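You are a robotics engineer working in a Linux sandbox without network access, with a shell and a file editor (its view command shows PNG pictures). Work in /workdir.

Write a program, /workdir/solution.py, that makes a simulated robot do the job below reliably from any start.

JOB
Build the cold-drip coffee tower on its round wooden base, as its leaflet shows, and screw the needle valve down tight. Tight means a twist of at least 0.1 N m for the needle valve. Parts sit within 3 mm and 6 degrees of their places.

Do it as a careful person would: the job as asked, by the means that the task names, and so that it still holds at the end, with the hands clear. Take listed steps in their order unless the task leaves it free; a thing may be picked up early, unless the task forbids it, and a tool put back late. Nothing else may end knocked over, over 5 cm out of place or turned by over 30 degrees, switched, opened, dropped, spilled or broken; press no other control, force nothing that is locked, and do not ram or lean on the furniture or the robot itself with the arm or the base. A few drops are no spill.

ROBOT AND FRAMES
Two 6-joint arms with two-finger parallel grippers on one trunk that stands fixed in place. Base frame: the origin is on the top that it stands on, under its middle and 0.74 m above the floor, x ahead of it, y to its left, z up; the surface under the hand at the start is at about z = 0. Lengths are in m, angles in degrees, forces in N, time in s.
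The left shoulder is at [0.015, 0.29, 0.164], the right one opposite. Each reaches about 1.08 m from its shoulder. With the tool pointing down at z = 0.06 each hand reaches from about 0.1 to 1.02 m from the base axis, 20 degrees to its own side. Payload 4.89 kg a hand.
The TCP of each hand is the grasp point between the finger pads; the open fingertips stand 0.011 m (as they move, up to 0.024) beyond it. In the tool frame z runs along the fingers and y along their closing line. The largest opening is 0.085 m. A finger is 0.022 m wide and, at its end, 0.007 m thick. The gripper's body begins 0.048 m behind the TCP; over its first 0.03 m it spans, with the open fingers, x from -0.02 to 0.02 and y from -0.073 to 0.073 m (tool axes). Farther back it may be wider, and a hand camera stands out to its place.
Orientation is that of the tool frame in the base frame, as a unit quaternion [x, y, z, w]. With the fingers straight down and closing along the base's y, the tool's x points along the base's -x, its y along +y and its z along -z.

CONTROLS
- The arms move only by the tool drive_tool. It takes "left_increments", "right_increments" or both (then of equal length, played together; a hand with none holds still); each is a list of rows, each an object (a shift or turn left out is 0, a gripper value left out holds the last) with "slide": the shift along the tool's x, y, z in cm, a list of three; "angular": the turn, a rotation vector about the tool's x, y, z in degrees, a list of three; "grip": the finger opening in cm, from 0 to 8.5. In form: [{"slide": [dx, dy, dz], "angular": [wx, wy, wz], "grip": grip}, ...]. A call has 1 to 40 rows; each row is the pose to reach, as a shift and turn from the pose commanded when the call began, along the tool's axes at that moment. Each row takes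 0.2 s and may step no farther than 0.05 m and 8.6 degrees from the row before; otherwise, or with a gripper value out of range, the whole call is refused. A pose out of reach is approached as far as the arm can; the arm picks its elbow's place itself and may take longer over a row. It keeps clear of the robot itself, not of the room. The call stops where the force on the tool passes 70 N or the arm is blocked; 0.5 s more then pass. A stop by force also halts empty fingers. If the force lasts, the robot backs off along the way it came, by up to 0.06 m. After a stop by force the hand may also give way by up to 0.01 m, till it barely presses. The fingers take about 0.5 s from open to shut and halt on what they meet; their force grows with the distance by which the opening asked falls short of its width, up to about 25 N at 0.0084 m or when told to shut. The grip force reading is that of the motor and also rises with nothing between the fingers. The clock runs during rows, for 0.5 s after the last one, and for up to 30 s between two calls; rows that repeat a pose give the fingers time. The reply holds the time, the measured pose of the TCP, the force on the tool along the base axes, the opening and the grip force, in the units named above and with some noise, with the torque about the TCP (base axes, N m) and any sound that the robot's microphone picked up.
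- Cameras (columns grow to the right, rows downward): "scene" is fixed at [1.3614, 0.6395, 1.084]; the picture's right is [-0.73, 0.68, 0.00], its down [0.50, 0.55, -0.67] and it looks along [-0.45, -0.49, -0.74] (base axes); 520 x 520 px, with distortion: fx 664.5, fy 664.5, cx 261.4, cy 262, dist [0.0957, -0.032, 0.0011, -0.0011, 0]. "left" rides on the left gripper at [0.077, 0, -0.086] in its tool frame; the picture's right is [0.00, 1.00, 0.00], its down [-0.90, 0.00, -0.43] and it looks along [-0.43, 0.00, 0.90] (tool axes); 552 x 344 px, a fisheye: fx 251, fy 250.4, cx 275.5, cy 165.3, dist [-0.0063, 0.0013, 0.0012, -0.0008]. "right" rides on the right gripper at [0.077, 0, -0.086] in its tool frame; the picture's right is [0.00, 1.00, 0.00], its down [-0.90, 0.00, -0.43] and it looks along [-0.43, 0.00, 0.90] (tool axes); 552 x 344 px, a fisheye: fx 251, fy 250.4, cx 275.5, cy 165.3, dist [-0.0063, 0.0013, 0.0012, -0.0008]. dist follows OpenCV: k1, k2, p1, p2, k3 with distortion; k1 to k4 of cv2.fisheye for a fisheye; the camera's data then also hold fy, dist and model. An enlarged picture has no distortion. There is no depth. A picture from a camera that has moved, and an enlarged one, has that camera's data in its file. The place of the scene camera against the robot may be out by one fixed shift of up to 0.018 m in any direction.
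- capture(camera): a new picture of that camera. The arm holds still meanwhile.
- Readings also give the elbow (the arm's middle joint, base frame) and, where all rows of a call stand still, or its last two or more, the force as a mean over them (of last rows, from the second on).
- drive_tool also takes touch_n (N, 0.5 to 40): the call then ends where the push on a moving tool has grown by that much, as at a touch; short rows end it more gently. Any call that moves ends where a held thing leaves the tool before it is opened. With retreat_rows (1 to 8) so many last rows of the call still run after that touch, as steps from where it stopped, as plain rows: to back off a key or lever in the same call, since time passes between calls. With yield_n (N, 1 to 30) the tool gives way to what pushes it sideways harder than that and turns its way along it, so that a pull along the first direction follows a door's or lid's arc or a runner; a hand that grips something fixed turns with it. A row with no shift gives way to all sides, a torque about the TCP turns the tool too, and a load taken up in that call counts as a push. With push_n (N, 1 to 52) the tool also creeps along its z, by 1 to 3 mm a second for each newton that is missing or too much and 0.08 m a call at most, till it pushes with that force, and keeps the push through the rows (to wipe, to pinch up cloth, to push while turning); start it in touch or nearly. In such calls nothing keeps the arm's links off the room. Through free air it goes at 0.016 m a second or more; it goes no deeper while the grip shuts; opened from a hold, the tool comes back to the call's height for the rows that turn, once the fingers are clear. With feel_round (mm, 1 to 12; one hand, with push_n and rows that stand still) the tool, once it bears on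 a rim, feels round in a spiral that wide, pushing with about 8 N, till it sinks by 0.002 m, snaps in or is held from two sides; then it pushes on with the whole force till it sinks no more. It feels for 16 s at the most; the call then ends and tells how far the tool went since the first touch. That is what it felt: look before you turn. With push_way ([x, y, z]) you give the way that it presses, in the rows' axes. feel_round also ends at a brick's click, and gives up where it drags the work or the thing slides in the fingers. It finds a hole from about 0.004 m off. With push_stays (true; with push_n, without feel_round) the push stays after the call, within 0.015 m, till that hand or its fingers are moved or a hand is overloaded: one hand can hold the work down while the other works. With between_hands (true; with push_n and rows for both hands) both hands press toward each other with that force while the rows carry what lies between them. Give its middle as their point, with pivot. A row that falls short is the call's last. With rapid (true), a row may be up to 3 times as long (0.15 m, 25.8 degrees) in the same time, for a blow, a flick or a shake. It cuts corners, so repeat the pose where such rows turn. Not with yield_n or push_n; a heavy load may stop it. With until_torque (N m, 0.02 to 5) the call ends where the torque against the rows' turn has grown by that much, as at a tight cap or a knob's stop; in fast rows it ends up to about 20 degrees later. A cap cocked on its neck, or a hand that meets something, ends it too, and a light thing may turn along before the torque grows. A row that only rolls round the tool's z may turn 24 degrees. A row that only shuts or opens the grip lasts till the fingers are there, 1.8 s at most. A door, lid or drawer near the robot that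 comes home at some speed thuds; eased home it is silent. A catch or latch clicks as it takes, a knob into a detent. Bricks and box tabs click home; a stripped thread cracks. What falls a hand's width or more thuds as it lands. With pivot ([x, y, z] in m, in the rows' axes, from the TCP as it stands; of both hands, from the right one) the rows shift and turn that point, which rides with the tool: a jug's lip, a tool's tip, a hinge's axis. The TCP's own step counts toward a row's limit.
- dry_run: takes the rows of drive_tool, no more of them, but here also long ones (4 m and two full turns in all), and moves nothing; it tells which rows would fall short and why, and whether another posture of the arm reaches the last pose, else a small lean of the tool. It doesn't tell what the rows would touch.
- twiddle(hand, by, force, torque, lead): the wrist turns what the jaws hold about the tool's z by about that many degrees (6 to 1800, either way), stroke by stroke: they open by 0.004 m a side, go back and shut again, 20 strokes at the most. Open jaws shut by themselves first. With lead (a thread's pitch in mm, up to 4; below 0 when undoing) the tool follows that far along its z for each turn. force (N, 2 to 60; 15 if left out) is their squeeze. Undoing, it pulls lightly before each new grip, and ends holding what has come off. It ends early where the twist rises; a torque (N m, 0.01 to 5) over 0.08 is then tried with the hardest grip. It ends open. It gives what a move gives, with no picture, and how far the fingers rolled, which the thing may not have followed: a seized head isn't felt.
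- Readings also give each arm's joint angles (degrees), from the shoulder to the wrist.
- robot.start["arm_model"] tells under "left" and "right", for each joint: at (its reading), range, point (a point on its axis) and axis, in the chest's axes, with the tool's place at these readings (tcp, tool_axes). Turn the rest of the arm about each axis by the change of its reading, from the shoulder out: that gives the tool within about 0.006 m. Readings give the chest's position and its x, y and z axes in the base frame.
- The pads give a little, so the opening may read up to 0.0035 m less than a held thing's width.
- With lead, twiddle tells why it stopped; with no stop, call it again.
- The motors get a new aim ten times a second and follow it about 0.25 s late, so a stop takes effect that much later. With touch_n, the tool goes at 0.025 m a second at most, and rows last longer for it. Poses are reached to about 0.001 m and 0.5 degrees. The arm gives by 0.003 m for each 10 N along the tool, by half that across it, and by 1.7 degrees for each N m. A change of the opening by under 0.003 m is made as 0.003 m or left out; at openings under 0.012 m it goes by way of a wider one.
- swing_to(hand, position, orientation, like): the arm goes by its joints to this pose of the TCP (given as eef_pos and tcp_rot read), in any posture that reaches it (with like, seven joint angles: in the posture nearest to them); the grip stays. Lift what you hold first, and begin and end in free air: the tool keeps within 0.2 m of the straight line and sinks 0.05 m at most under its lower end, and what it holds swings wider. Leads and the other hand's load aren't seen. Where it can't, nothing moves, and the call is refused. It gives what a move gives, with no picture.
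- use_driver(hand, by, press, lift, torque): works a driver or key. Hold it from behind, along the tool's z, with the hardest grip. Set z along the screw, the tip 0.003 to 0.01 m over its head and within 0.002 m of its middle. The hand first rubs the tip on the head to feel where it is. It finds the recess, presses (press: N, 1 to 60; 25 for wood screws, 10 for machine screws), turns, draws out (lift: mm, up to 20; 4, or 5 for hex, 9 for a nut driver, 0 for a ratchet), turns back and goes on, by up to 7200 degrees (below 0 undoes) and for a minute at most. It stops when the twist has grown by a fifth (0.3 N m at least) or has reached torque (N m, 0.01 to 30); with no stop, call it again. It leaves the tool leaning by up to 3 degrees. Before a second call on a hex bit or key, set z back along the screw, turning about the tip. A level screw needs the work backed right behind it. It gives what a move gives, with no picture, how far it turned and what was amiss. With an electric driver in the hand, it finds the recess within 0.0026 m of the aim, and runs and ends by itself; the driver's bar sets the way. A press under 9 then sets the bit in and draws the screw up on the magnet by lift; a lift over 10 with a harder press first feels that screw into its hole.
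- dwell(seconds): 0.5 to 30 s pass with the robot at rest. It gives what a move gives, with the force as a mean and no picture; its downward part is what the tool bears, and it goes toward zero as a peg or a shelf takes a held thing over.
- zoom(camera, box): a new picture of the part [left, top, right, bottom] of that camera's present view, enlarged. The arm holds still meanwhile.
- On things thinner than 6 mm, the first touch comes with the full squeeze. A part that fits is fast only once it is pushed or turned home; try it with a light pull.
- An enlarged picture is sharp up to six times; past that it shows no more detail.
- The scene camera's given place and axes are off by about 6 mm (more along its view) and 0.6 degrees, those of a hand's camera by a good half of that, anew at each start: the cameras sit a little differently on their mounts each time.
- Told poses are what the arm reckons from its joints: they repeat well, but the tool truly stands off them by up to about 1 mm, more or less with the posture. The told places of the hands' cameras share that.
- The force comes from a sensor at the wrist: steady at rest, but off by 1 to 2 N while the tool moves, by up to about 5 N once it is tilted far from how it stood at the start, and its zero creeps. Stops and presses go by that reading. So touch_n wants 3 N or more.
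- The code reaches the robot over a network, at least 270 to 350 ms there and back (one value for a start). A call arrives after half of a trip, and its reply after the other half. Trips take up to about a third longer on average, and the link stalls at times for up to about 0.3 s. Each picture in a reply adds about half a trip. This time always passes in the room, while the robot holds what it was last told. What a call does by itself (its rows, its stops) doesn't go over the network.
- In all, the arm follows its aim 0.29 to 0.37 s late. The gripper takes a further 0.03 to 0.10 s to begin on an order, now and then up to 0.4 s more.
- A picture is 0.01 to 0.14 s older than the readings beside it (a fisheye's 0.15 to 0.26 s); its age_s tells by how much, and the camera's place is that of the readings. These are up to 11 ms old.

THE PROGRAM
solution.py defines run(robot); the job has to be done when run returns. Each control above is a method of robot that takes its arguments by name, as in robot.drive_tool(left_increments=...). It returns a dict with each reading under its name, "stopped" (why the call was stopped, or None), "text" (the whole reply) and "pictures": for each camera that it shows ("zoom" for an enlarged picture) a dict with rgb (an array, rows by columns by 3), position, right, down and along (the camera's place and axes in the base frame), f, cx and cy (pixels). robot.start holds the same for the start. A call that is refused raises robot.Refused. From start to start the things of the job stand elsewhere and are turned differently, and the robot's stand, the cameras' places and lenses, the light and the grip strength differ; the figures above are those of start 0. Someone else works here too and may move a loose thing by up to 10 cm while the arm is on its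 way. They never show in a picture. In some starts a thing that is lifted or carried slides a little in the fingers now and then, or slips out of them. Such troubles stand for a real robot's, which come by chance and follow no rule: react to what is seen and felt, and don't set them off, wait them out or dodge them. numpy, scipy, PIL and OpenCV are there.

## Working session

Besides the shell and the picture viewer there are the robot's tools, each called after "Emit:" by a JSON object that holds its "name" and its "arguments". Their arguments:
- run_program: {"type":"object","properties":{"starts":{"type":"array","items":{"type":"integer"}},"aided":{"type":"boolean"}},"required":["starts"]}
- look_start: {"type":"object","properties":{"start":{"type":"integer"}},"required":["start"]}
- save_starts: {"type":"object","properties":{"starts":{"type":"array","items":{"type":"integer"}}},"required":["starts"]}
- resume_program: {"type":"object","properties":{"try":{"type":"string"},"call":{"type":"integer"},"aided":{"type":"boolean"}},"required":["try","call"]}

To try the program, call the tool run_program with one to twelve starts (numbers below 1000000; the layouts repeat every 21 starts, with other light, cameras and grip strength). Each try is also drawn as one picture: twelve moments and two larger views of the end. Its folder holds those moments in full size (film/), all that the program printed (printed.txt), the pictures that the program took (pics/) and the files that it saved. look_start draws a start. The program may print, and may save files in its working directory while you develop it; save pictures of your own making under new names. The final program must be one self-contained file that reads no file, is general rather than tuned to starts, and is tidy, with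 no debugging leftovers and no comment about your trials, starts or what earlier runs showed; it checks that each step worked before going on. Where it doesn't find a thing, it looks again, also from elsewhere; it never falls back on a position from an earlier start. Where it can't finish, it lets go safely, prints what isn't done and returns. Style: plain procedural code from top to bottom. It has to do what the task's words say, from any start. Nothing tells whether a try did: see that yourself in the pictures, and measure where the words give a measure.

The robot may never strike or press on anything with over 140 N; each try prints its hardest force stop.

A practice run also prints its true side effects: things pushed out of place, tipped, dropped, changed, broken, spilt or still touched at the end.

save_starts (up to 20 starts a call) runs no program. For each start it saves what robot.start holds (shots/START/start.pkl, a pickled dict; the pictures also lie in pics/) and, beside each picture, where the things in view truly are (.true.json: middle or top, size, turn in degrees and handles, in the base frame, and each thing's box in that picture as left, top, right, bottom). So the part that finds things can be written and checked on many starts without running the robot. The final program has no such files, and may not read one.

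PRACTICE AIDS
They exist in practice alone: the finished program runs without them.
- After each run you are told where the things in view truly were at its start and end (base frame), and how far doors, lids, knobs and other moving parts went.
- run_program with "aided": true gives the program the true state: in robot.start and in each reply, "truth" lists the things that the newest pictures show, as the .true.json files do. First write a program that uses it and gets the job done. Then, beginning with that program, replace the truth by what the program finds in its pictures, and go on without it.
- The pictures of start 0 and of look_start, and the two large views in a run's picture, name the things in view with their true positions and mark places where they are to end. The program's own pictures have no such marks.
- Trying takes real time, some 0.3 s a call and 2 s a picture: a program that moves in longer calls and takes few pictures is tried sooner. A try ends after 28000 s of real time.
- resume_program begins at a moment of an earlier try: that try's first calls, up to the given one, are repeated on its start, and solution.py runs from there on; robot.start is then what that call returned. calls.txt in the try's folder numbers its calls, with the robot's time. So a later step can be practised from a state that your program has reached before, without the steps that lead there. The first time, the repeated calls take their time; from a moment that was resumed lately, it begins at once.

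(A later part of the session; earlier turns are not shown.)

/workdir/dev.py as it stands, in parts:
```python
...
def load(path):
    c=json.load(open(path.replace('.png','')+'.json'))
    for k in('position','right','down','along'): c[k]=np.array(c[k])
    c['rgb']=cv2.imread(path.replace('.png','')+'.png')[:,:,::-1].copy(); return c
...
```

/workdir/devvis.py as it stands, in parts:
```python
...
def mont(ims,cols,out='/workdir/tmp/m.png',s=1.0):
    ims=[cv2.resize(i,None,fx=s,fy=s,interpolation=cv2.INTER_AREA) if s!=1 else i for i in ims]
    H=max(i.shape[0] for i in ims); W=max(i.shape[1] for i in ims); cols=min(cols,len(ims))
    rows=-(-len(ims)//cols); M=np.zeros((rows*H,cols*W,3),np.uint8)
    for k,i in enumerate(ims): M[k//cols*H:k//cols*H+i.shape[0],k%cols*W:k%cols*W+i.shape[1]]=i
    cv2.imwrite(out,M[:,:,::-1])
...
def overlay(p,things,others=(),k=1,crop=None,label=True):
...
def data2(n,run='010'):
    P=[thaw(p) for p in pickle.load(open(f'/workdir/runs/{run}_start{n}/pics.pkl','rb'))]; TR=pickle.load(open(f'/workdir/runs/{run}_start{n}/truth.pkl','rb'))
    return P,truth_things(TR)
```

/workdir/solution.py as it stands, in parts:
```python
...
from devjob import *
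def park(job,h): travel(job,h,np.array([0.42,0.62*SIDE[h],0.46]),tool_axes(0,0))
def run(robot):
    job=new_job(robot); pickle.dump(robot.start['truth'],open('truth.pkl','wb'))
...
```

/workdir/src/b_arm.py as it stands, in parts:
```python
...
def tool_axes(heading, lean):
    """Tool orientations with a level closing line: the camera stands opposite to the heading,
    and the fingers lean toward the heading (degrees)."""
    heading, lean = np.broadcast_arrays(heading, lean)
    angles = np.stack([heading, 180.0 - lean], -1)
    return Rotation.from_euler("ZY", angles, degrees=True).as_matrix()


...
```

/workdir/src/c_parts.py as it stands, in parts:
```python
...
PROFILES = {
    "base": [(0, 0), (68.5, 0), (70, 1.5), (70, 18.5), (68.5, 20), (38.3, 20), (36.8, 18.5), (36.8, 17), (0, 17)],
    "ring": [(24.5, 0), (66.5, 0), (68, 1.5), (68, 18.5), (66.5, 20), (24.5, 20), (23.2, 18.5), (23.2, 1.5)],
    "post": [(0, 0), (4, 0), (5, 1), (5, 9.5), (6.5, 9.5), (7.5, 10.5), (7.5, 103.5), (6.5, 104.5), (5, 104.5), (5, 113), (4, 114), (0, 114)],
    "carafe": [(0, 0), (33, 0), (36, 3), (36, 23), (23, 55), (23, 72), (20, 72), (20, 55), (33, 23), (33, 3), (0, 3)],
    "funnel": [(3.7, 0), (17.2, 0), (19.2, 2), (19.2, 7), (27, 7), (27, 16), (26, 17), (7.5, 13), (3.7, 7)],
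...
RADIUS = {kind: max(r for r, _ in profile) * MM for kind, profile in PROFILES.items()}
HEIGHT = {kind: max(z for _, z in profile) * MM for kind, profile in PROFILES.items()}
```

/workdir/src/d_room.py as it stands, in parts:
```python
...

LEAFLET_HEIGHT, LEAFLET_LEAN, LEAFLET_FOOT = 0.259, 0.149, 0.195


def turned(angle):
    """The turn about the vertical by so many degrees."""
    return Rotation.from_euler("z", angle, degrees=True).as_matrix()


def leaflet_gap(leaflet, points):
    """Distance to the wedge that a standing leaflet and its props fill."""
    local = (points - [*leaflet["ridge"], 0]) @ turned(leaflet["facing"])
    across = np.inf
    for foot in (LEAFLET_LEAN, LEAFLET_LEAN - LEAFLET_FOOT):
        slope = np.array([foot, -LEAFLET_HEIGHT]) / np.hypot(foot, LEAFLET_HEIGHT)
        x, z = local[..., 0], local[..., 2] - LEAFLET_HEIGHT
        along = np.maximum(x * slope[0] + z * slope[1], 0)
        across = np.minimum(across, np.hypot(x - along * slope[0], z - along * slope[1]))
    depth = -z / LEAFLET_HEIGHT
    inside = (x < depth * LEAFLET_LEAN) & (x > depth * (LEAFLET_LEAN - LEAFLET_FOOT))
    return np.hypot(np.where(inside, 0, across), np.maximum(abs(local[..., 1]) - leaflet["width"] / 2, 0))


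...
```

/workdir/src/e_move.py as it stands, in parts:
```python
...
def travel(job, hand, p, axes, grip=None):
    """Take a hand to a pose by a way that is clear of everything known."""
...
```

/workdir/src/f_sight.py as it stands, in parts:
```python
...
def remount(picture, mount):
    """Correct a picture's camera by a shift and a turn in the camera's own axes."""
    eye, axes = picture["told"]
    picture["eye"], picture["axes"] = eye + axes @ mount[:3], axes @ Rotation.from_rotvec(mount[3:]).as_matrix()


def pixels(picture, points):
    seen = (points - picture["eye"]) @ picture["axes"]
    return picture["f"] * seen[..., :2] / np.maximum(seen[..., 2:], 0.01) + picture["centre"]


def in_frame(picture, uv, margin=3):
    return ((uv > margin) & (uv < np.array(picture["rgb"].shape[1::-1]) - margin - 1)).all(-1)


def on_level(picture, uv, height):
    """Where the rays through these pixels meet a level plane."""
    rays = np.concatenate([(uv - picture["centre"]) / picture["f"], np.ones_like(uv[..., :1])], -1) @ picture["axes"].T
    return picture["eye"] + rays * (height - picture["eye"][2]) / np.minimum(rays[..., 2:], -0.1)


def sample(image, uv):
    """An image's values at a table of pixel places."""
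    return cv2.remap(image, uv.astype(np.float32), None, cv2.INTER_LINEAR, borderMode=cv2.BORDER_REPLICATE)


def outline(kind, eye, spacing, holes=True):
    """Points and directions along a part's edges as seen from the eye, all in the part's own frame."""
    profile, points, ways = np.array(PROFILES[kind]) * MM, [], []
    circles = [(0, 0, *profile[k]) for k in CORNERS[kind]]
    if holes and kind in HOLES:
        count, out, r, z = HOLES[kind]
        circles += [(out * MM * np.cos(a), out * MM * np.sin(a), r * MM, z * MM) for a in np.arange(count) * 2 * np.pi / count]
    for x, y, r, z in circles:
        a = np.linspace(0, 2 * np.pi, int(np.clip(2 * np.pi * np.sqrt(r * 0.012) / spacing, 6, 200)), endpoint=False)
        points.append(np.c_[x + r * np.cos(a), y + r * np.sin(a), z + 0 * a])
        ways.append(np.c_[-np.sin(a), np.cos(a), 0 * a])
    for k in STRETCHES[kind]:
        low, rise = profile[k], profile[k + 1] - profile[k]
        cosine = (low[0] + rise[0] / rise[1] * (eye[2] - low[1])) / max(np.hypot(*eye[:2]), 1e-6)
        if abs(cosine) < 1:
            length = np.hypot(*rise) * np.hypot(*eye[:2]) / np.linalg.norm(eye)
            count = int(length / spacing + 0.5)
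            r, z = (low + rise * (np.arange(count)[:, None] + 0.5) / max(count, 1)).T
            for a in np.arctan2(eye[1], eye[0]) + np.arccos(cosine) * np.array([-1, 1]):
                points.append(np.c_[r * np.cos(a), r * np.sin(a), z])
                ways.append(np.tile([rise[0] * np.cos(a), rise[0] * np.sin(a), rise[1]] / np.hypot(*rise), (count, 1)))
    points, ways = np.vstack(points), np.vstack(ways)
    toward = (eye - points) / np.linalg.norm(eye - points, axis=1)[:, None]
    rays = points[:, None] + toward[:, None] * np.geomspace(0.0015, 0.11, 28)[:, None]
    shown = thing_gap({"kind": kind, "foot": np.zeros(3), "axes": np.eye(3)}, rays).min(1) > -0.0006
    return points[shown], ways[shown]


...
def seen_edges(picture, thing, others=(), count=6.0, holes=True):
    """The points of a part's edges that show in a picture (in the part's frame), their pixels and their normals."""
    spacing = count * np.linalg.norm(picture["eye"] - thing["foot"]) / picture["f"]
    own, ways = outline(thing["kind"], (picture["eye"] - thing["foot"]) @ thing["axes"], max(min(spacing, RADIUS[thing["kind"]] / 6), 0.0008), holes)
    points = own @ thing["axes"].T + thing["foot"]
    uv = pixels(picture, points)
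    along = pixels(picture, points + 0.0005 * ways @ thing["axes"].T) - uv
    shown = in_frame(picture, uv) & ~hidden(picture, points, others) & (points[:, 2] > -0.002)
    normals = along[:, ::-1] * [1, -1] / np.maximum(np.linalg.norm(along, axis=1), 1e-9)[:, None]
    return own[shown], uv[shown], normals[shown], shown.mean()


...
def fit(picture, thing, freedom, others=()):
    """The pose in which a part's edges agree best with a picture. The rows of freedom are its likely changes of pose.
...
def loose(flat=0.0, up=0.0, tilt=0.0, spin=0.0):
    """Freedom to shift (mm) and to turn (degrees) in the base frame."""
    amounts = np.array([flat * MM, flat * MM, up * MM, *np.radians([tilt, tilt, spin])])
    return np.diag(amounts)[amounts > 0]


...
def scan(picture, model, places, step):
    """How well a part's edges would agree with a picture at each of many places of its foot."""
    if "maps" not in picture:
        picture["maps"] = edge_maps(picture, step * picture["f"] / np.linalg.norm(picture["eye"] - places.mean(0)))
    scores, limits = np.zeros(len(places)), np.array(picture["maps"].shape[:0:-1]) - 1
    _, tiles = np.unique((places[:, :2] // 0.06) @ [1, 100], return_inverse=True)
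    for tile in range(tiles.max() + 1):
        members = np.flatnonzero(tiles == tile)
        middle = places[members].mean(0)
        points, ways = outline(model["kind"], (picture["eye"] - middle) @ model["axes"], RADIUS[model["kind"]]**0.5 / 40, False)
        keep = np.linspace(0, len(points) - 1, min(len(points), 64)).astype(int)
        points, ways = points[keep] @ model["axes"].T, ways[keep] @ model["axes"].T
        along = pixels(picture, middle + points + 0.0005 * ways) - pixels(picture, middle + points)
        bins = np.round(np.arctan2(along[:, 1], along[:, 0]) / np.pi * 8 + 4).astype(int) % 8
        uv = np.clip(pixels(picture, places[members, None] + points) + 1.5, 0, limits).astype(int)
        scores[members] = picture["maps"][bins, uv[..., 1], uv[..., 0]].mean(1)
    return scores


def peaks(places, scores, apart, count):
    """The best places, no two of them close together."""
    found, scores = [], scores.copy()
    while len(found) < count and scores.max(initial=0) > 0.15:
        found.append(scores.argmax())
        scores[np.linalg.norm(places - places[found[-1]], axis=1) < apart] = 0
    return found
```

View /workdir/tmp/m.png

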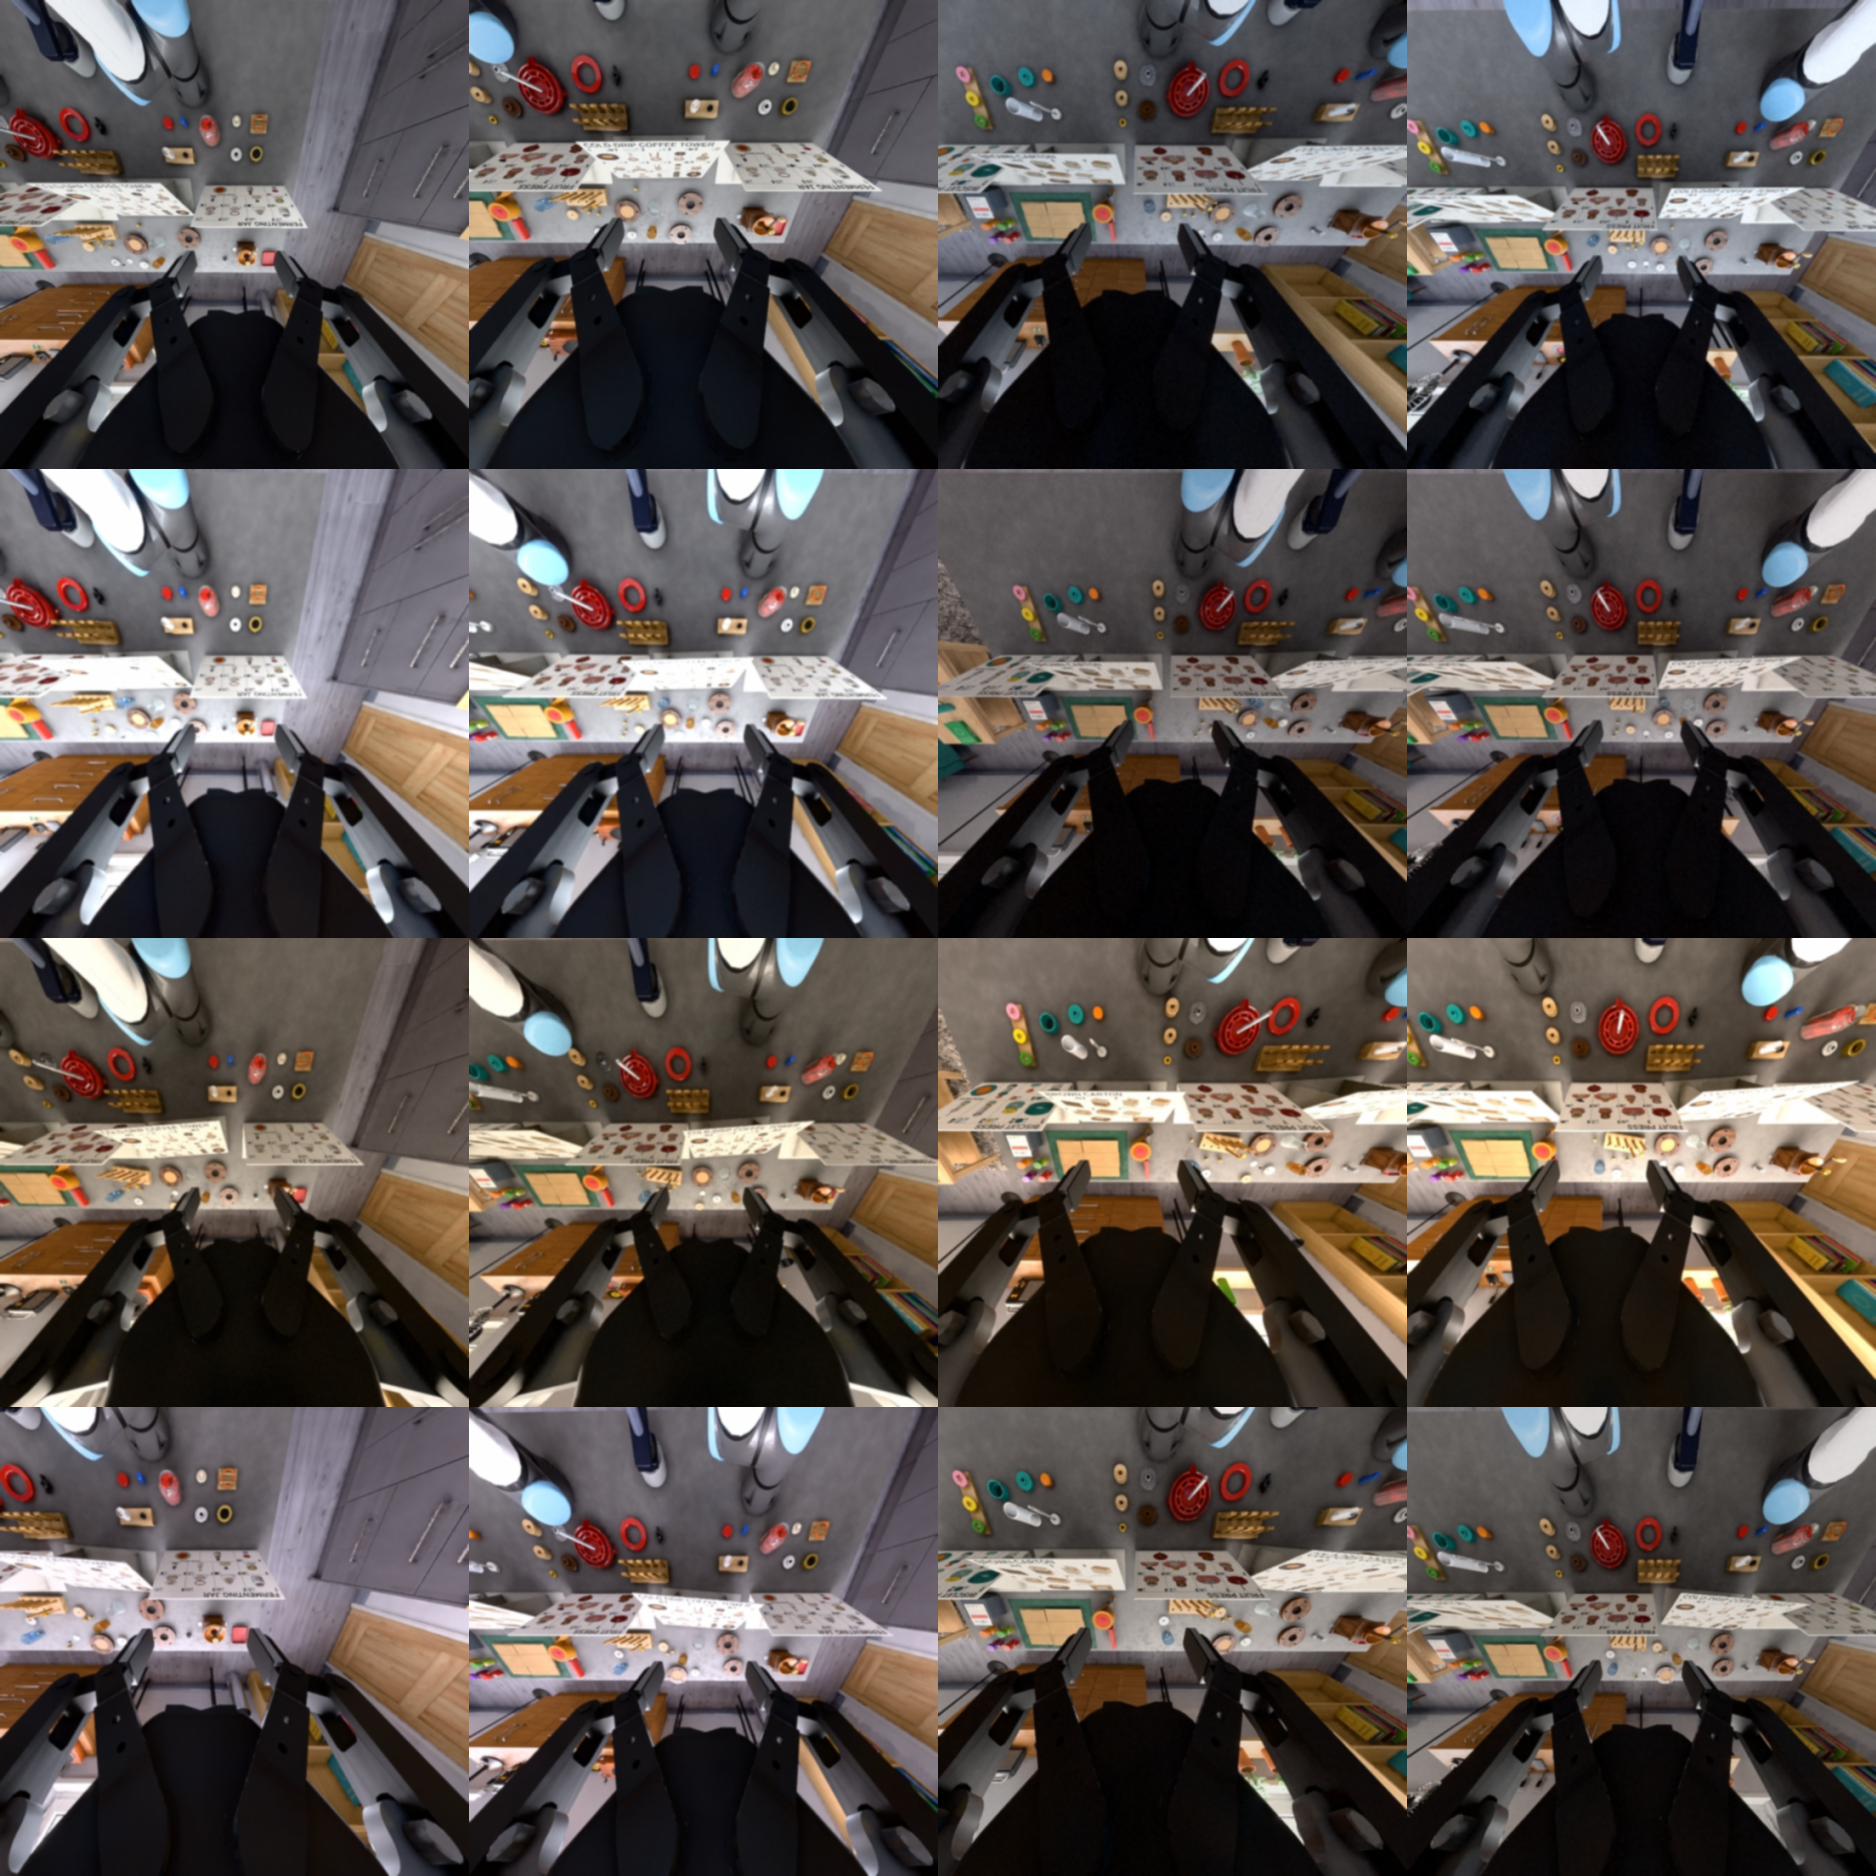

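```bash
cd /workdir && python3 - <<'E'
s=open('src/c_parts.py').read()
s+='''
# Where on a part (radius, height) its colour shows, and the limits of that colour against the table's:
# the logarithms of brightness, of red over green and of green over blue.
WHITE = ((0.0, 1.0), (-0.14, 0.06), (-0.15, 0.1))
COLOURS = {
    "base": ((20, 17), ((-0.4, 0.8), (-0.14, 0.4), (0.05, 0.6))), "ring": ((40, 20), ((-1.0, 0.35), (0.04, 0.6), (0.0, 0.6))),
    "post": ((3, 95), ((-1.0, 0.6), (-0.1, 0.5), (0.15, 1.3))), "carafe": ((14, 40), ((-0.2, 0.5), (-0.1, 0.03), (-0.08, 0.06))),
    "funnel": ((18, 14), WHITE), "chamber": ((14, 40), ((-0.8, 0.25), (0.05, 0.5), (0.14, 1.3))),
    "filter": ((11, 4), WHITE), "sieve": ((21, 8), ((-0.2, 0.9), *WHITE[1:])),
    "finial": ((4, 20), ((-0.8, 0.4), (-0.12, 0.4), (0.55, 3.0))), "vessel": ((17, 45), ((-0.7, 0.3), (-0.5, -0.04), (-0.5, -0.03))),
    "lid": ((17, 17), ((0.0, 0.8), (-0.14, 0.3), (-0.04, 0.45))), "needle": ((6, 90), ((-0.8, 0.4), (-0.12, 0.4), (0.4, 3.0))),
}
COUNTS = {"base": 1, "ring": 2, "carafe": 1, "funnel": 1, "chamber": 1, "filter": 1, "sieve": 1, "vessel": 1, "lid": 1, "finial": 3}
# The rack's size, the places of the posts and of the needle in it, and how high their feet stand there.
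RACK = np.array([0.092, 0.214, 0.0225])
RACK_PLACES = [("post", -0.023, 0.042 * k, 0.013) for k in range(-2, 3)] + [("post", 0.023, 0.042, 0.013), ("needle", 0.023, 0.084, 0.005)]
LEAFLET_HEIGHT, LEAFLET_LEAN, LEAFLET_FOOT = 0.259, 0.149, 0.195
RADIUS["leaflet"], HEIGHT["leaflet"] = 0.21, LEAFLET_HEIGHT
'''
open('src/c_parts.py','w').write(s)
s=open('src/d_room.py').read()
s=s.replace("LEAFLET_HEIGHT, LEAFLET_LEAN, LEAFLET_FOOT = 0.259, 0.149, 0.195\n\n\n","")
s=s.replace('''(points - [*leaflet["ridge"], 0]) @ turned(leaflet["facing"])''','''(points - leaflet["foot"]) @ leaflet["axes"]''')
open('src/d_room.py','w').write(s)
s=open('src/f_sight.py').read()
s=s.replace('''def outline(kind, eye, spacing, holes=True):
    """Points and directions along a part's edges as seen from the eye, all in the part's own frame."""
    profile, points, ways = np.array(PROFILES[kind]) * MM, [], []
''','''def leaflet_outline(width, spacing):
    """Points and directions along the border of a leaflet's face."""
    corners = np.array([[0, -width / 2, LEAFLET_HEIGHT], [0, width / 2, LEAFLET_HEIGHT], [LEAFLET_LEAN, width / 2, 0], [LEAFLET_LEAN, -width / 2, 0]])
    count = int(0.3 / spacing)
    sides = np.repeat(np.roll(corners, -1, 0) - corners, count, 0)
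    points = np.repeat(corners, count, 0) + sides * np.tile(np.linspace(0.03, 0.97, count), 4)[:, None]
    return points, sides / np.linalg.norm(sides, axis=1)[:, None]


def outline(thing, eye, spacing, holes=True):
    """Points and directions along a thing's edges as seen from the eye, all in the thing's own frame."""
    kind = thing["kind"]
    if kind == "leaflet":
        return leaflet_outline(thing["width"], spacing)
    profile, points, ways = np.array(PROFILES[kind]) * MM, [], []
''')
s=s.replace('outline(thing["kind"], (picture','outline(thing, (picture').replace('outline(model["kind"], (picture','outline(model, (picture')
s=s.replace('''    _, tiles = np.unique((places[:, :2] // 0.06) @ [1, 100], return_inverse=True)''','''    _, tiles = np.unique((places[:, :2] // max(0.06, RADIUS[model["kind"]])) @ [1, 100], return_inverse=True)''')
s=s.replace("for tile in range(tiles.max() + 1):","for tile in range(tiles.max(initial=-1) + 1):")
open('src/f_sight.py','w').write(s)
s=open('devjob.py').read()
s=s.replace("NAMES=","def park(job,h): travel(job,h,np.array([0.42,0.62*SIDE[h],0.46]),tool_axes(0,0))\nNAMES=") if 0 else s
open('devjob.py','w').write(s)
E
cat > src/h_find.py <<'E'

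# ---------------------------------------------------------------- finding things

WORK_AREA = np.array([[0.6, -0.62], [1.12, 0.78]])
STEP = 0.002


def colour_at(picture, points):
    """The logarithms of brightness, red over green and green over blue, at a table of points."""
    uv = pixels(picture, points)
    red, green, blue = np.moveaxis(np.concatenate([sample(picture["rgb"], uv[k:k + 30000]) for k in range(0, len(uv), 30000)]) + 8, -1, 0)
    return np.log(np.stack([(red + green + blue) / 3, red / green, green / blue], -1))


def grid_over(area, step, height=0.0):
    x, y = np.meshgrid(np.arange(area[0][0], area[1][0], step), np.arange(area[0][1], area[1][1], step), indexing="ij")
    return np.stack([x, y, np.full(x.shape, height)], -1)


def has_colour(picture, model, places):
    """At which places of its foot a part's colour would be where the picture shows it."""
    if "table" not in picture:
        ground = on_level(picture, grid_over([[0, 0], picture["rgb"].shape[1::-1]], 12)[..., :2], 0.0).reshape(-1, 3)
        inside = (ground[:, 0] > 0.67) & (ground[:, 0] < 1.02)
        colours = colour_at(picture, ground[inside if inside.sum() > 100 else slice(None), None])[:, 0]
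        greyness = abs(colours[:, 1:]).sum(1) + (colours[:, 0] < 4.2)
        picture["table"] = np.median(colours[greyness < max(0.25, np.percentile(greyness, 20))], 0)
    (r, z), limits = COLOURS[model["kind"]]
    around = np.arange(7) * 2 * np.pi / 7
    spots = np.c_[r * np.cos(around), r * np.sin(around), z + 0 * around] * MM @ model["axes"].T
    colours = colour_at(picture, places[:, None] + spots) - picture["table"]
    return ((colours > np.array(limits)[:, 0]) & (colours < np.array(limits)[:, 1])).all(-1).sum(1) >= 4


def score_map(pictures, model, grid, step, slack=0):
    """For each place of a grid, how well the pictures that show it agree with the model standing there."""
    total, views, places = np.zeros(grid.shape[:2]), np.zeros(grid.shape[:2]), grid.reshape(-1, 3)
    for picture in pictures:
        size = HEIGHT[model["kind"]]
        shown = np.all([in_frame(picture, pixels(picture, places + share * size * model["axes"][:, 2]), 12) for share in (0.2, 0.9)], 0)
        if not shown.any():
            continue
        likely, scores = shown.copy(), np.zeros(len(places))
        if model["kind"] in COLOURS:
            likely[shown] = has_colour(picture, model, places[shown])
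        if likely.any():
            scores[likely] = scan(picture, model, places[likely], step).clip(0)
        total += ndimage.maximum_filter(scores.reshape(total.shape), 1 + 2 * slack)**2
        views += shown.reshape(total.shape)
    return np.sqrt(total / (views + 0.3))


def hole_turn(picture, thing):
    """A ring or the base, turned so that its holes lie on the dark spots."""
    turns = np.arange(0, 120, 1.5)
    angles = np.radians(turns[:, None, None] + np.array([0, 120, 240])[:, None] + [0, 0, 0, -2.5, 2.5])
    out = np.array([0.051, 0.054, 0.057, 0.054, 0.054])
    points = np.stack([out * np.cos(angles), out * np.sin(angles), 0.02 + 0 * angles], -1).reshape(len(turns), -1, 3) + thing["foot"]
    brightness = colour_at(picture, points)[..., 0]
    brightness = np.where(in_frame(picture, pixels(picture, points)), brightness, np.median(brightness))
    return {**thing, "axes": turned(turns[brightness.mean(1).argmin()])}


def fit_all(pictures, thing, freedom, others=()):
    """A thing's fits in the pictures that show most of it, best first."""
    found = []
    for picture in pictures:
        if in_frame(picture, pixels(picture, thing["foot"] + thing["axes"][:, 2] * HEIGHT[thing["kind"]] / 2), 15):
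            found.append({**fit(picture, thing, freedom, others), "picture": picture})
    return sorted((f for f in found if f["in_view"] > 0.55), key=lambda f: -f["agree"] * f["in_view"])


def overlap(a, b):
    """How far two upright things reach into each other."""
    return RADIUS[a["kind"]] + RADIUS[b["kind"]] - np.linalg.norm(middle_of(a)[:2] - middle_of(b)[:2])


def middle_of(thing):
    return thing["foot"] + thing["axes"][:, 2] * HEIGHT[thing["kind"]] / 2


def find_upright(pictures, wanted, area, known=(), slack=0):
    """Parts that stand on the table, at most so many of each kind as are wanted."""
    grid, guesses, found = grid_over(area, STEP), [], []
    for kind, count in wanted.items():
        model = {"kind": kind, "axes": np.eye(3)}
        scores, places = score_map(pictures, model, grid, STEP, slack).ravel(), grid.reshape(-1, 3)
        for k in peaks(places, scores, max(RADIUS[kind], 0.016), count + 3):
            fits = fit_all(pictures, {**model, "foot": places[k]}, loose(1.5 + 1.5 * slack, 0.5 * slack), known)[:3]
            if fits and fits[0]["agree"] > LEAST[kind]:
                guesses.append((np.mean([f["agree"] for f in fits]) + scores[k] - 2 * LEAST[kind], fits[0]))
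    for _, guess in sorted(guesses, key=lambda g: -g[0]):
        if sum(t["kind"] == guess["kind"] for t in found) < wanted[guess["kind"]] and all(overlap(guess, t) < 0.005 + 0.003 * slack for t in [*found, *known]):
            guess = hole_turn(guess["picture"], guess) if guess["kind"] in ("base", "ring") else guess
            found.append({key: guess[key] for key in ("kind", "foot", "axes")})
    return found


def find_rack(pictures, area):
    """The rack, and the posts and the needle that stand in it."""
    grid = grid_over(area, STEP)
    maps = {kind: score_map(pictures, {"kind": kind, "axes": np.eye(3)}, grid + [0, 0, z], STEP, 1) for kind, _, _, z in RACK_PLACES[-2:]}
    best = (0.0, None, None)
    for turn in np.arange(0, 360, 1.0):
        total = sum(np.roll(maps[kind], -np.round(turned(turn)[:2, :2] @ [x, y] / STEP).astype(int), (0, 1)) for kind, x, y, _ in RACK_PLACES)
        best = max(best, (total.max() / len(RACK_PLACES), turn, total.argmax()), key=lambda b: b[0])
    if best[0] < 0.27:
        return None, []
    rack = {"foot": grid.reshape(-1, 3)[best[2]], "axes": turned(best[1]), "block": RACK}
    return rack, [{"kind": kind, "foot": rack["foot"] + rack["axes"] @ place, "axes": np.eye(3)} for kind, *place in RACK_PLACES]


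def calibrate(job, pictures, things, slack):
    """Correct both cameras' mounts and the things' places so that all pictures agree."""
    sights = [(k, f) for k, thing in enumerate(things) for f in
              fit_all(pictures, thing, loose(slack, slack / 3, 0, 1.5 * (thing["kind"] in ("base", "ring"))), [t for t in things if t is not thing])
              if f["agree"] > LEAST[thing["kind"]]]
    trust = np.r_[[0.004] * 3, [0.008] * 3]

    def misfit(x):
        for picture in pictures:
            remount(picture, x[:6] if picture["hand"] == "left" else x[6:12])
        errors = [x[:6] / trust, x[6:12] / trust, x[12:] / 0.05]
        for k, sight in sights:
            (own, uv, normals, weights), (dx, dy) = sight["matches"], x[12 + 2 * k:14 + 2 * k]
            points = own @ sight["axes"].T + things[k]["foot"] + [dx, dy, 0]
            errors.append(((pixels(sight["picture"], points) - uv) * normals).sum(1) * np.sqrt(weights * 40 / weights.sum()))
        return np.concatenate(errors)

    x = least_squares(misfit, np.r_[job["mount"]["left"], job["mount"]["right"], np.zeros(2 * len(things))], loss="soft_l1", x_scale=MM, ftol=1e-4).x
    misfit(x)
    job["mount"] = {"left": x[:6], "right": x[6:12]}
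    for k, thing in enumerate(things):
        thing["foot"] = thing["foot"] + [*x[12 + 2 * k:14 + 2 * k], 0]


def find_leaflets(pictures):
    """The standing leaflets along the near side of the work area."""
    grid, guesses, found = grid_over([[0.38, -0.95], [0.72, 1.05]], 0.005), [], []
    for width in (0.42, 0.36):
        for facing in (-6, -3, 0, 3, 6, 174, 177, 180, 183, 186):
            model = {"kind": "leaflet", "axes": turned(facing), "width": width}
            scores = score_map(pictures, model, grid, 0.005).ravel()
            guesses += [(scores[k], {**model, "foot": grid.reshape(-1, 3)[k]}) for k in peaks(grid.reshape(-1, 3), scores, 0.2, 4)]
    for score, guess in sorted(guesses, key=lambda g: -g[0]):
        if score > 0.2 and all(abs(guess["foot"][1] - other["foot"][1]) > 0.36 for other in found):
            fits = [f for f in fit_all(pictures, guess, loose(4, 0, 0, 1.5))[:2] if f["agree"] > 0.3]
            if fits:
                found.append({**guess, "foot": fits[0]["foot"], "axes": fits[0]["axes"], "score": (score, [(f["agree"], f["foot"]) for f in fits])})
    return found
E
cat >> src/c_parts.py <<'E'
# The least share of a part's edges that must agree with a picture.
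LEAST = {"base": 0.4, "ring": 0.38, "post": 0.35, "carafe": 0.42, "funnel": 0.5, "chamber": 0.36, "filter": 0.42, "sieve": 0.33,
         "finial": 0.42, "vessel": 0.36, "lid": 0.4, "needle": 0.38}
E
cat > tmp/v7.py <<'E'
from devvis import *
import sys
for n in map(int,sys.argv[1:]):
    P,T=data2(n); S=[p for p in P if p['tag']=='survey']; job=dict(mount={h:np.zeros(6) for h in SIDE}); t0=time.time(); tt=[]
    th=find_upright(S,{k:COUNTS[k] for k in('base','ring','funnel','filter','lid','chamber','carafe')},WORK_AREA,slack=3); tt.append(time.time()-t0); n1=len(th)
    for sl in(5,1.5): calibrate(job,S,th,sl)
    tt.append(time.time()-t0)
    rack,held=find_rack(S,WORK_AREA); tt.append(time.time()-t0)
    th=held+find_upright(S,COUNTS,WORK_AREA,held); tt.append(time.time()-t0)
    calibrate(job,S,th,1.0); tt.append(time.time()-t0)
    for p in P: remount(p,job['mount'][p['hand']])
    L=find_leaflets([p for p in P if p['tag']=='high']); tt.append(time.time()-t0)
    E=[]
    for t in T:
        c=[x for x in th if x['kind']==t['kind']]; d=min([(x['foot']-t['foot'])[:2]*1000 for x in c],key=np.linalg.norm) if c else [99,99]
        if np.linalg.norm(d)>1.5: print('   off',t['kind'],np.round(d,1))
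        else: E.append(d)
    print(n,n1,len(th),'mean',np.mean(E,0).round(2),'sd',np.std(E,0).round(2),np.round(tt),[(x['kind'],x['foot'][:2].round(3).tolist()) for x in th if x['kind'] in('sieve','lid','vessel')])
    for l in sorted(L,key=lambda l:l['foot'][1]): print('    L',l['width'],l['foot'][:2].round(3),round(np.degrees(np.arctan2(l['axes'][1,0],l['axes'][0,0])),1),round(l['score'][0],2),[(round(float(a),2),f[:2].round(3).tolist()) for a,f in l['score'][1]])
    pickle.dump((job['mount'],th,rack,L),open(f'tmp/found{n}.pkl','wb'))
E
(./py tmp/v7.py 0 1 5 9 > tmp/o1.txt 2>&1 &  ./py tmp/v7.py 11 14 19 3 > tmp/o2.txt 2>&1; wait); cat tmp/o1.txt tmp/o2.txt
```

```text
   off ring [1.4 2.1]
   off ring [0.2 2.2]
   off chamber [1.6 0.6]
0 8 19 mean [0.56 0.44] sd [0.33 0.19] [ 36.  40.  47. 105. 110. 118.] [('lid', [0.816, -0.338]), ('vessel', [0.738, -0.435])]
    L 0.36 [ 0.482 -0.741] -0.1 0.38 [(0.73, [0.482, -0.741]), (0.55, [0.481, -0.74])]
    L 0.42 [ 0.595 -0.3  ] -179.9 0.49 [(0.76, [0.595, -0.3]), (0.74, [0.595, -0.3])]
    L 0.42 [0.46  0.159] -0.4 0.39 [(0.75, [0.46, 0.159]), (0.66, [0.459, 0.159])]
    L 0.42 [0.594 0.651] -179.6 0.41 [(0.75, [0.594, 0.651]), (0.74, [0.594, 0.652])]
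   off base [0.6 1.5]
   off finial [ 2.3 -3. ]
   off ring [1.2 2. ]
   off carafe [0.1 1.6]
   off funnel [0.6 1.4]
   off filter [0.2 1.5]
1 8 19 mean [-0.22  0.86] sd [0.45 0.31] [ 27.  31.  42.  99. 105. 111.] [('vessel', [1.049, 0.184]), ('lid', [0.893, -0.045])]
    L 0.36 [ 0.645 -0.934] 179.9 0.36 [(0.55, [0.645, -0.934])]
    L 0.36 [ 0.532 -0.49 ] -0.1 0.4 [(0.77, [0.532, -0.49]), (0.56, [0.532, -0.489])]
    L 0.42 [ 0.645 -0.05 ] -179.7 0.47 [(0.7, [0.645, -0.05]), (0.69, [0.644, -0.051])]
    L 0.42 [0.51  0.414] -0.2 0.43 [(0.73, [0.51, 0.414]), (0.71, [0.509, 0.415])]
    L 0.42 [0.646 0.905] -179.7 0.45 [(0.73, [0.646, 0.905]), (0.72, [0.646, 0.905])]
   off ring [ 1.5 -1.3]
   off ring [ 1.6 -1.3]
   off carafe [ 1.6 -0.3]
   off funnel [ 1.4 -1.5]
5 8 20 mean [ 0.01 -0.32] sd [0.32 0.36] [ 31.  37.  41.  97. 106. 113.] [('sieve', [0.953, 0.036]), ('lid', [0.907, -0.226]), ('vessel', [0.699, -0.025])]
    L 0.42 [ 0.482 -0.771] -0.0 0.34 [(0.7, [0.482, -0.771]), (0.58, [0.484, -0.77])]
    L 0.42 [ 0.595 -0.301] -179.9 0.45 [(0.8, [0.595, -0.301]), (0.73, [0.594, -0.301])]
    L 0.42 [0.473 0.149] 0.8 0.29 [(0.75, [0.473, 0.149]), (0.55, [0.473, 0.149])]
    L 0.42 [0.595 0.65 ] 179.8 0.42 [(0.78, [0.595, 0.65]), (0.71, [0.595, 0.649])]
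   off post [1.3 0.9]
   off post [0.9 1.2]
   off post [1.3 1. ]
   off finial [1.1 1.3]
   off ring [2.8 1.2]
   off ring [1.7 1.2]
   off carafe [2.  0.6]
   off funnel [2.1 1. ]
   off chamber [2.1 0.6]
   off filter [2.4 0.4]
9 8 20 mean [0.81 0.97] sd [0.19 0.19] [21. 25. 31. 72. 78. 86.] [('lid', [0.984, 0.167]), ('vessel', [0.878, -0.182]), ('sieve', [0.951, -0.082])]
    L 0.36 [ 0.531 -0.915] 2.7 0.24 [(0.39, [0.531, -0.915])]
    L 0.36 [ 0.481 -0.54 ] 0.0 0.37 [(0.71, [0.481, -0.54]), (0.58, [0.482, -0.538])]
    L 0.42 [ 0.595 -0.099] -179.8 0.44 [(0.77, [0.595, -0.099]), (0.7, [0.595, -0.1])]
    L 0.42 [0.469 0.338] 3.8 0.34 [(0.71, [0.469, 0.338]), (0.6, [0.471, 0.339])]
    L 0.42 [0.595 0.851] -179.9 0.43 [(0.76, [0.595, 0.851]), (0.66, [0.595, 0.851])]
   off post [1.4 0.6]
   off ring [ 1.9 -0.5]
   off funnel [1.6 0. ]
11 8 20 mean [1.1  0.11] sd [0.22 0.36] [ 45.  50.  61. 116. 121. 133.] [('lid', [0.753, -0.056]), ('sieve', [0.808, -0.353]), ('vessel', [0.89, -0.334])]
    L 0.36 [ 0.483 -0.741] -0.1 0.42 [(0.75, [0.483, -0.741]), (0.58, [0.483, -0.74])]
    L 0.42 [ 0.596 -0.301] -179.9 0.5 [(0.7, [0.596, -0.301]), (0.7, [0.595, -0.3])]
    L 0.42 [0.479 0.184] -5.4 0.32 [(0.72, [0.479, 0.184]), (0.59, [0.478, 0.185])]
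    L 0.42 [0.594 0.651] -179.8 0.46 [(0.78, [0.594, 0.651]), (0.71, [0.595, 0.649])]
   off finial [-1.1  1.2]
14 8 19 mean [-0.41  0.59] sd [0.39 0.32] [ 38.  43.  53. 106. 113. 122.] [('lid', [0.842, -0.205]), ('vessel', [0.828, -0.114])]
    L 0.36 [ 0.482 -0.69 ] 0.4 0.34 [(0.66, [0.482, -0.69]), (0.55, [0.482, -0.691])]
    L 0.42 [ 0.594 -0.249] -179.8 0.38 [(0.74, [0.594, -0.249]), (0.7, [0.594, -0.25])]
    L 0.36 [0.478 0.219] -0.2 0.29 [(0.7, [0.478, 0.219]), (0.59, [0.478, 0.221])]
    L 0.42 [0.591 0.7  ] -179.8 0.41 [(0.81, [0.591, 0.7]), (0.75, [0.591, 0.699])]
   off finial [-0.6  4.9]
19 8 20 mean [ 0.55 -0.01] sd [0.34 0.29] [ 39.  43.  50.  91.  97. 108.] [('sieve', [1.014, -0.133]), ('vessel', [0.863, -0.038]), ('lid', [0.795, -0.289])]
    L 0.42 [ 0.534 -0.623] 0.2 0.34 [(0.59, [0.534, -0.623]), (0.59, [0.534, -0.624])]
    L 0.42 [ 0.645 -0.15 ] -179.7 0.5 [(0.75, [0.645, -0.15]), (0.74, [0.645, -0.151])]
    L 0.36 [0.53  0.261] -0.8 0.34 [(0.66, [0.53, 0.261]), (0.59, [0.53, 0.259])]
    L 0.42 [0.648 0.81 ] -179.4 0.39 [(0.7, [0.648, 0.81]), (0.57, [0.647, 0.808])]
   off finial [-0.4  1.5]
3 6 20 mean [-0.02  0.2 ] sd [0.54 0.36] [34. 37. 45. 76. 80. 86.] [('lid', [0.951, -0.197]), ('vessel', [0.946, 0.019]), ('sieve', [0.843, -0.237])]
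    L 0.36 [ 0.48 -0.74] -0.2 0.37 [(0.7, [0.48, -0.74]), (0.57, [0.481, -0.741])]
    L 0.42 [ 0.594 -0.301] -180.0 0.44 [(0.73, [0.594, -0.301]), (0.68, [0.594, -0.3])]
    L 0.42 [0.465 0.159] -2.9 0.39 [(0.69, [0.465, 0.159]), (0.67, [0.464, 0.159])]
    L 0.42 [0.595 0.649] -179.9 0.43 [(0.74, [0.595, 0.649]), (0.74, [0.595, 0.651])]
```

```bash
cd /workdir && cat > tmp/v8.py <<'E'
from devvis import *
ims=[]
for n,xy in((0,(0.935,-0.214)),(1,(0.988,-0.008)),(9,(0.951,-0.082))):
    P,T=data2(n); M=pickle.load(open(f'tmp/found{n}.pkl','rb'))[0]
    for p in P: remount(p,M[p['hand']])
    F=fit_all([p for p in P if p['tag']=='survey'],dict(kind='sieve',foot=np.array([*xy,0]),axes=np.eye(3)),loose(1.5))
    print([round(f['agree'],2) for f in F])
    for f in F[:4]: ims.append(overlay(f['picture'],[f],k=3,crop=(middle_of(f),170),label=False))
mont(ims,6,s=0.9)
E
./py tmp/v8.py; cat > tmp/v9.py <<'E'
from devvis import *
import cProfile,pstats
P,T=data2(9); S=[p for p in P if p['tag']=='survey']
cProfile.run("find_upright(S,COUNTS,WORK_AREA)",'tmp/prof'); pstats.Stats('tmp/prof').sort_stats('cumtime').print_stats(14)
E
./py tmp/v9.py | tail -18 | cut -c1-130
```

```text
[np.float64(0.32), np.float64(0.28), np.float64(0.27), np.float64(0.28), np.float64(0.23)]
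[np.float64(0.32), np.float64(0.29), np.float64(0.29), np.float64(0.28), np.float64(0.27)]
[np.float64(0.37), np.float64(0.31), np.float64(0.31), np.float64(0.29)]

   ncalls  tottime  percall  cumtime  percall filename:lineno(function)
        1    0.000    0.000   25.872   25.872 {built-in method builtins.exec}
        1    0.001    0.001   25.872   25.872 <string>:1(<module>)
        1    0.001    0.001   25.871   25.871 /workdir/src/h_find.py:82(find_upright)
       10    1.143    0.114   22.335    2.233 /workdir/src/h_find.py:35(score_map)
      220    2.688    0.012   10.983    0.050 /workdir/src/f_sight.py:198(scan)
    16268    7.521    0.000    7.521    0.000 /workdir/src/f_sight.py:23(pixels)
      240    1.258    0.005    4.997    0.021 /workdir/src/h_find.py:20(has_colour)
     4720    1.224    0.000    4.045    0.001 /workdir/src/f_sight.py:52(outline)
       32    0.005    0.000    3.348    0.105 /workdir/src/h_find.py:64(fit_all)
      150    1.067    0.007    3.330    0.022 /workdir/src/f_sight.py:137(fit)
      267    0.297    0.001    2.984    0.011 /workdir/src/h_find.py:8(colour_at)
    47139    2.854    0.000    2.854    0.000 {method 'reduce' of 'numpy.ufunc' objects}
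     2085    0.006    0.000    1.863    0.001 {method 'all' of 'numpy.ndarray' objects}
```

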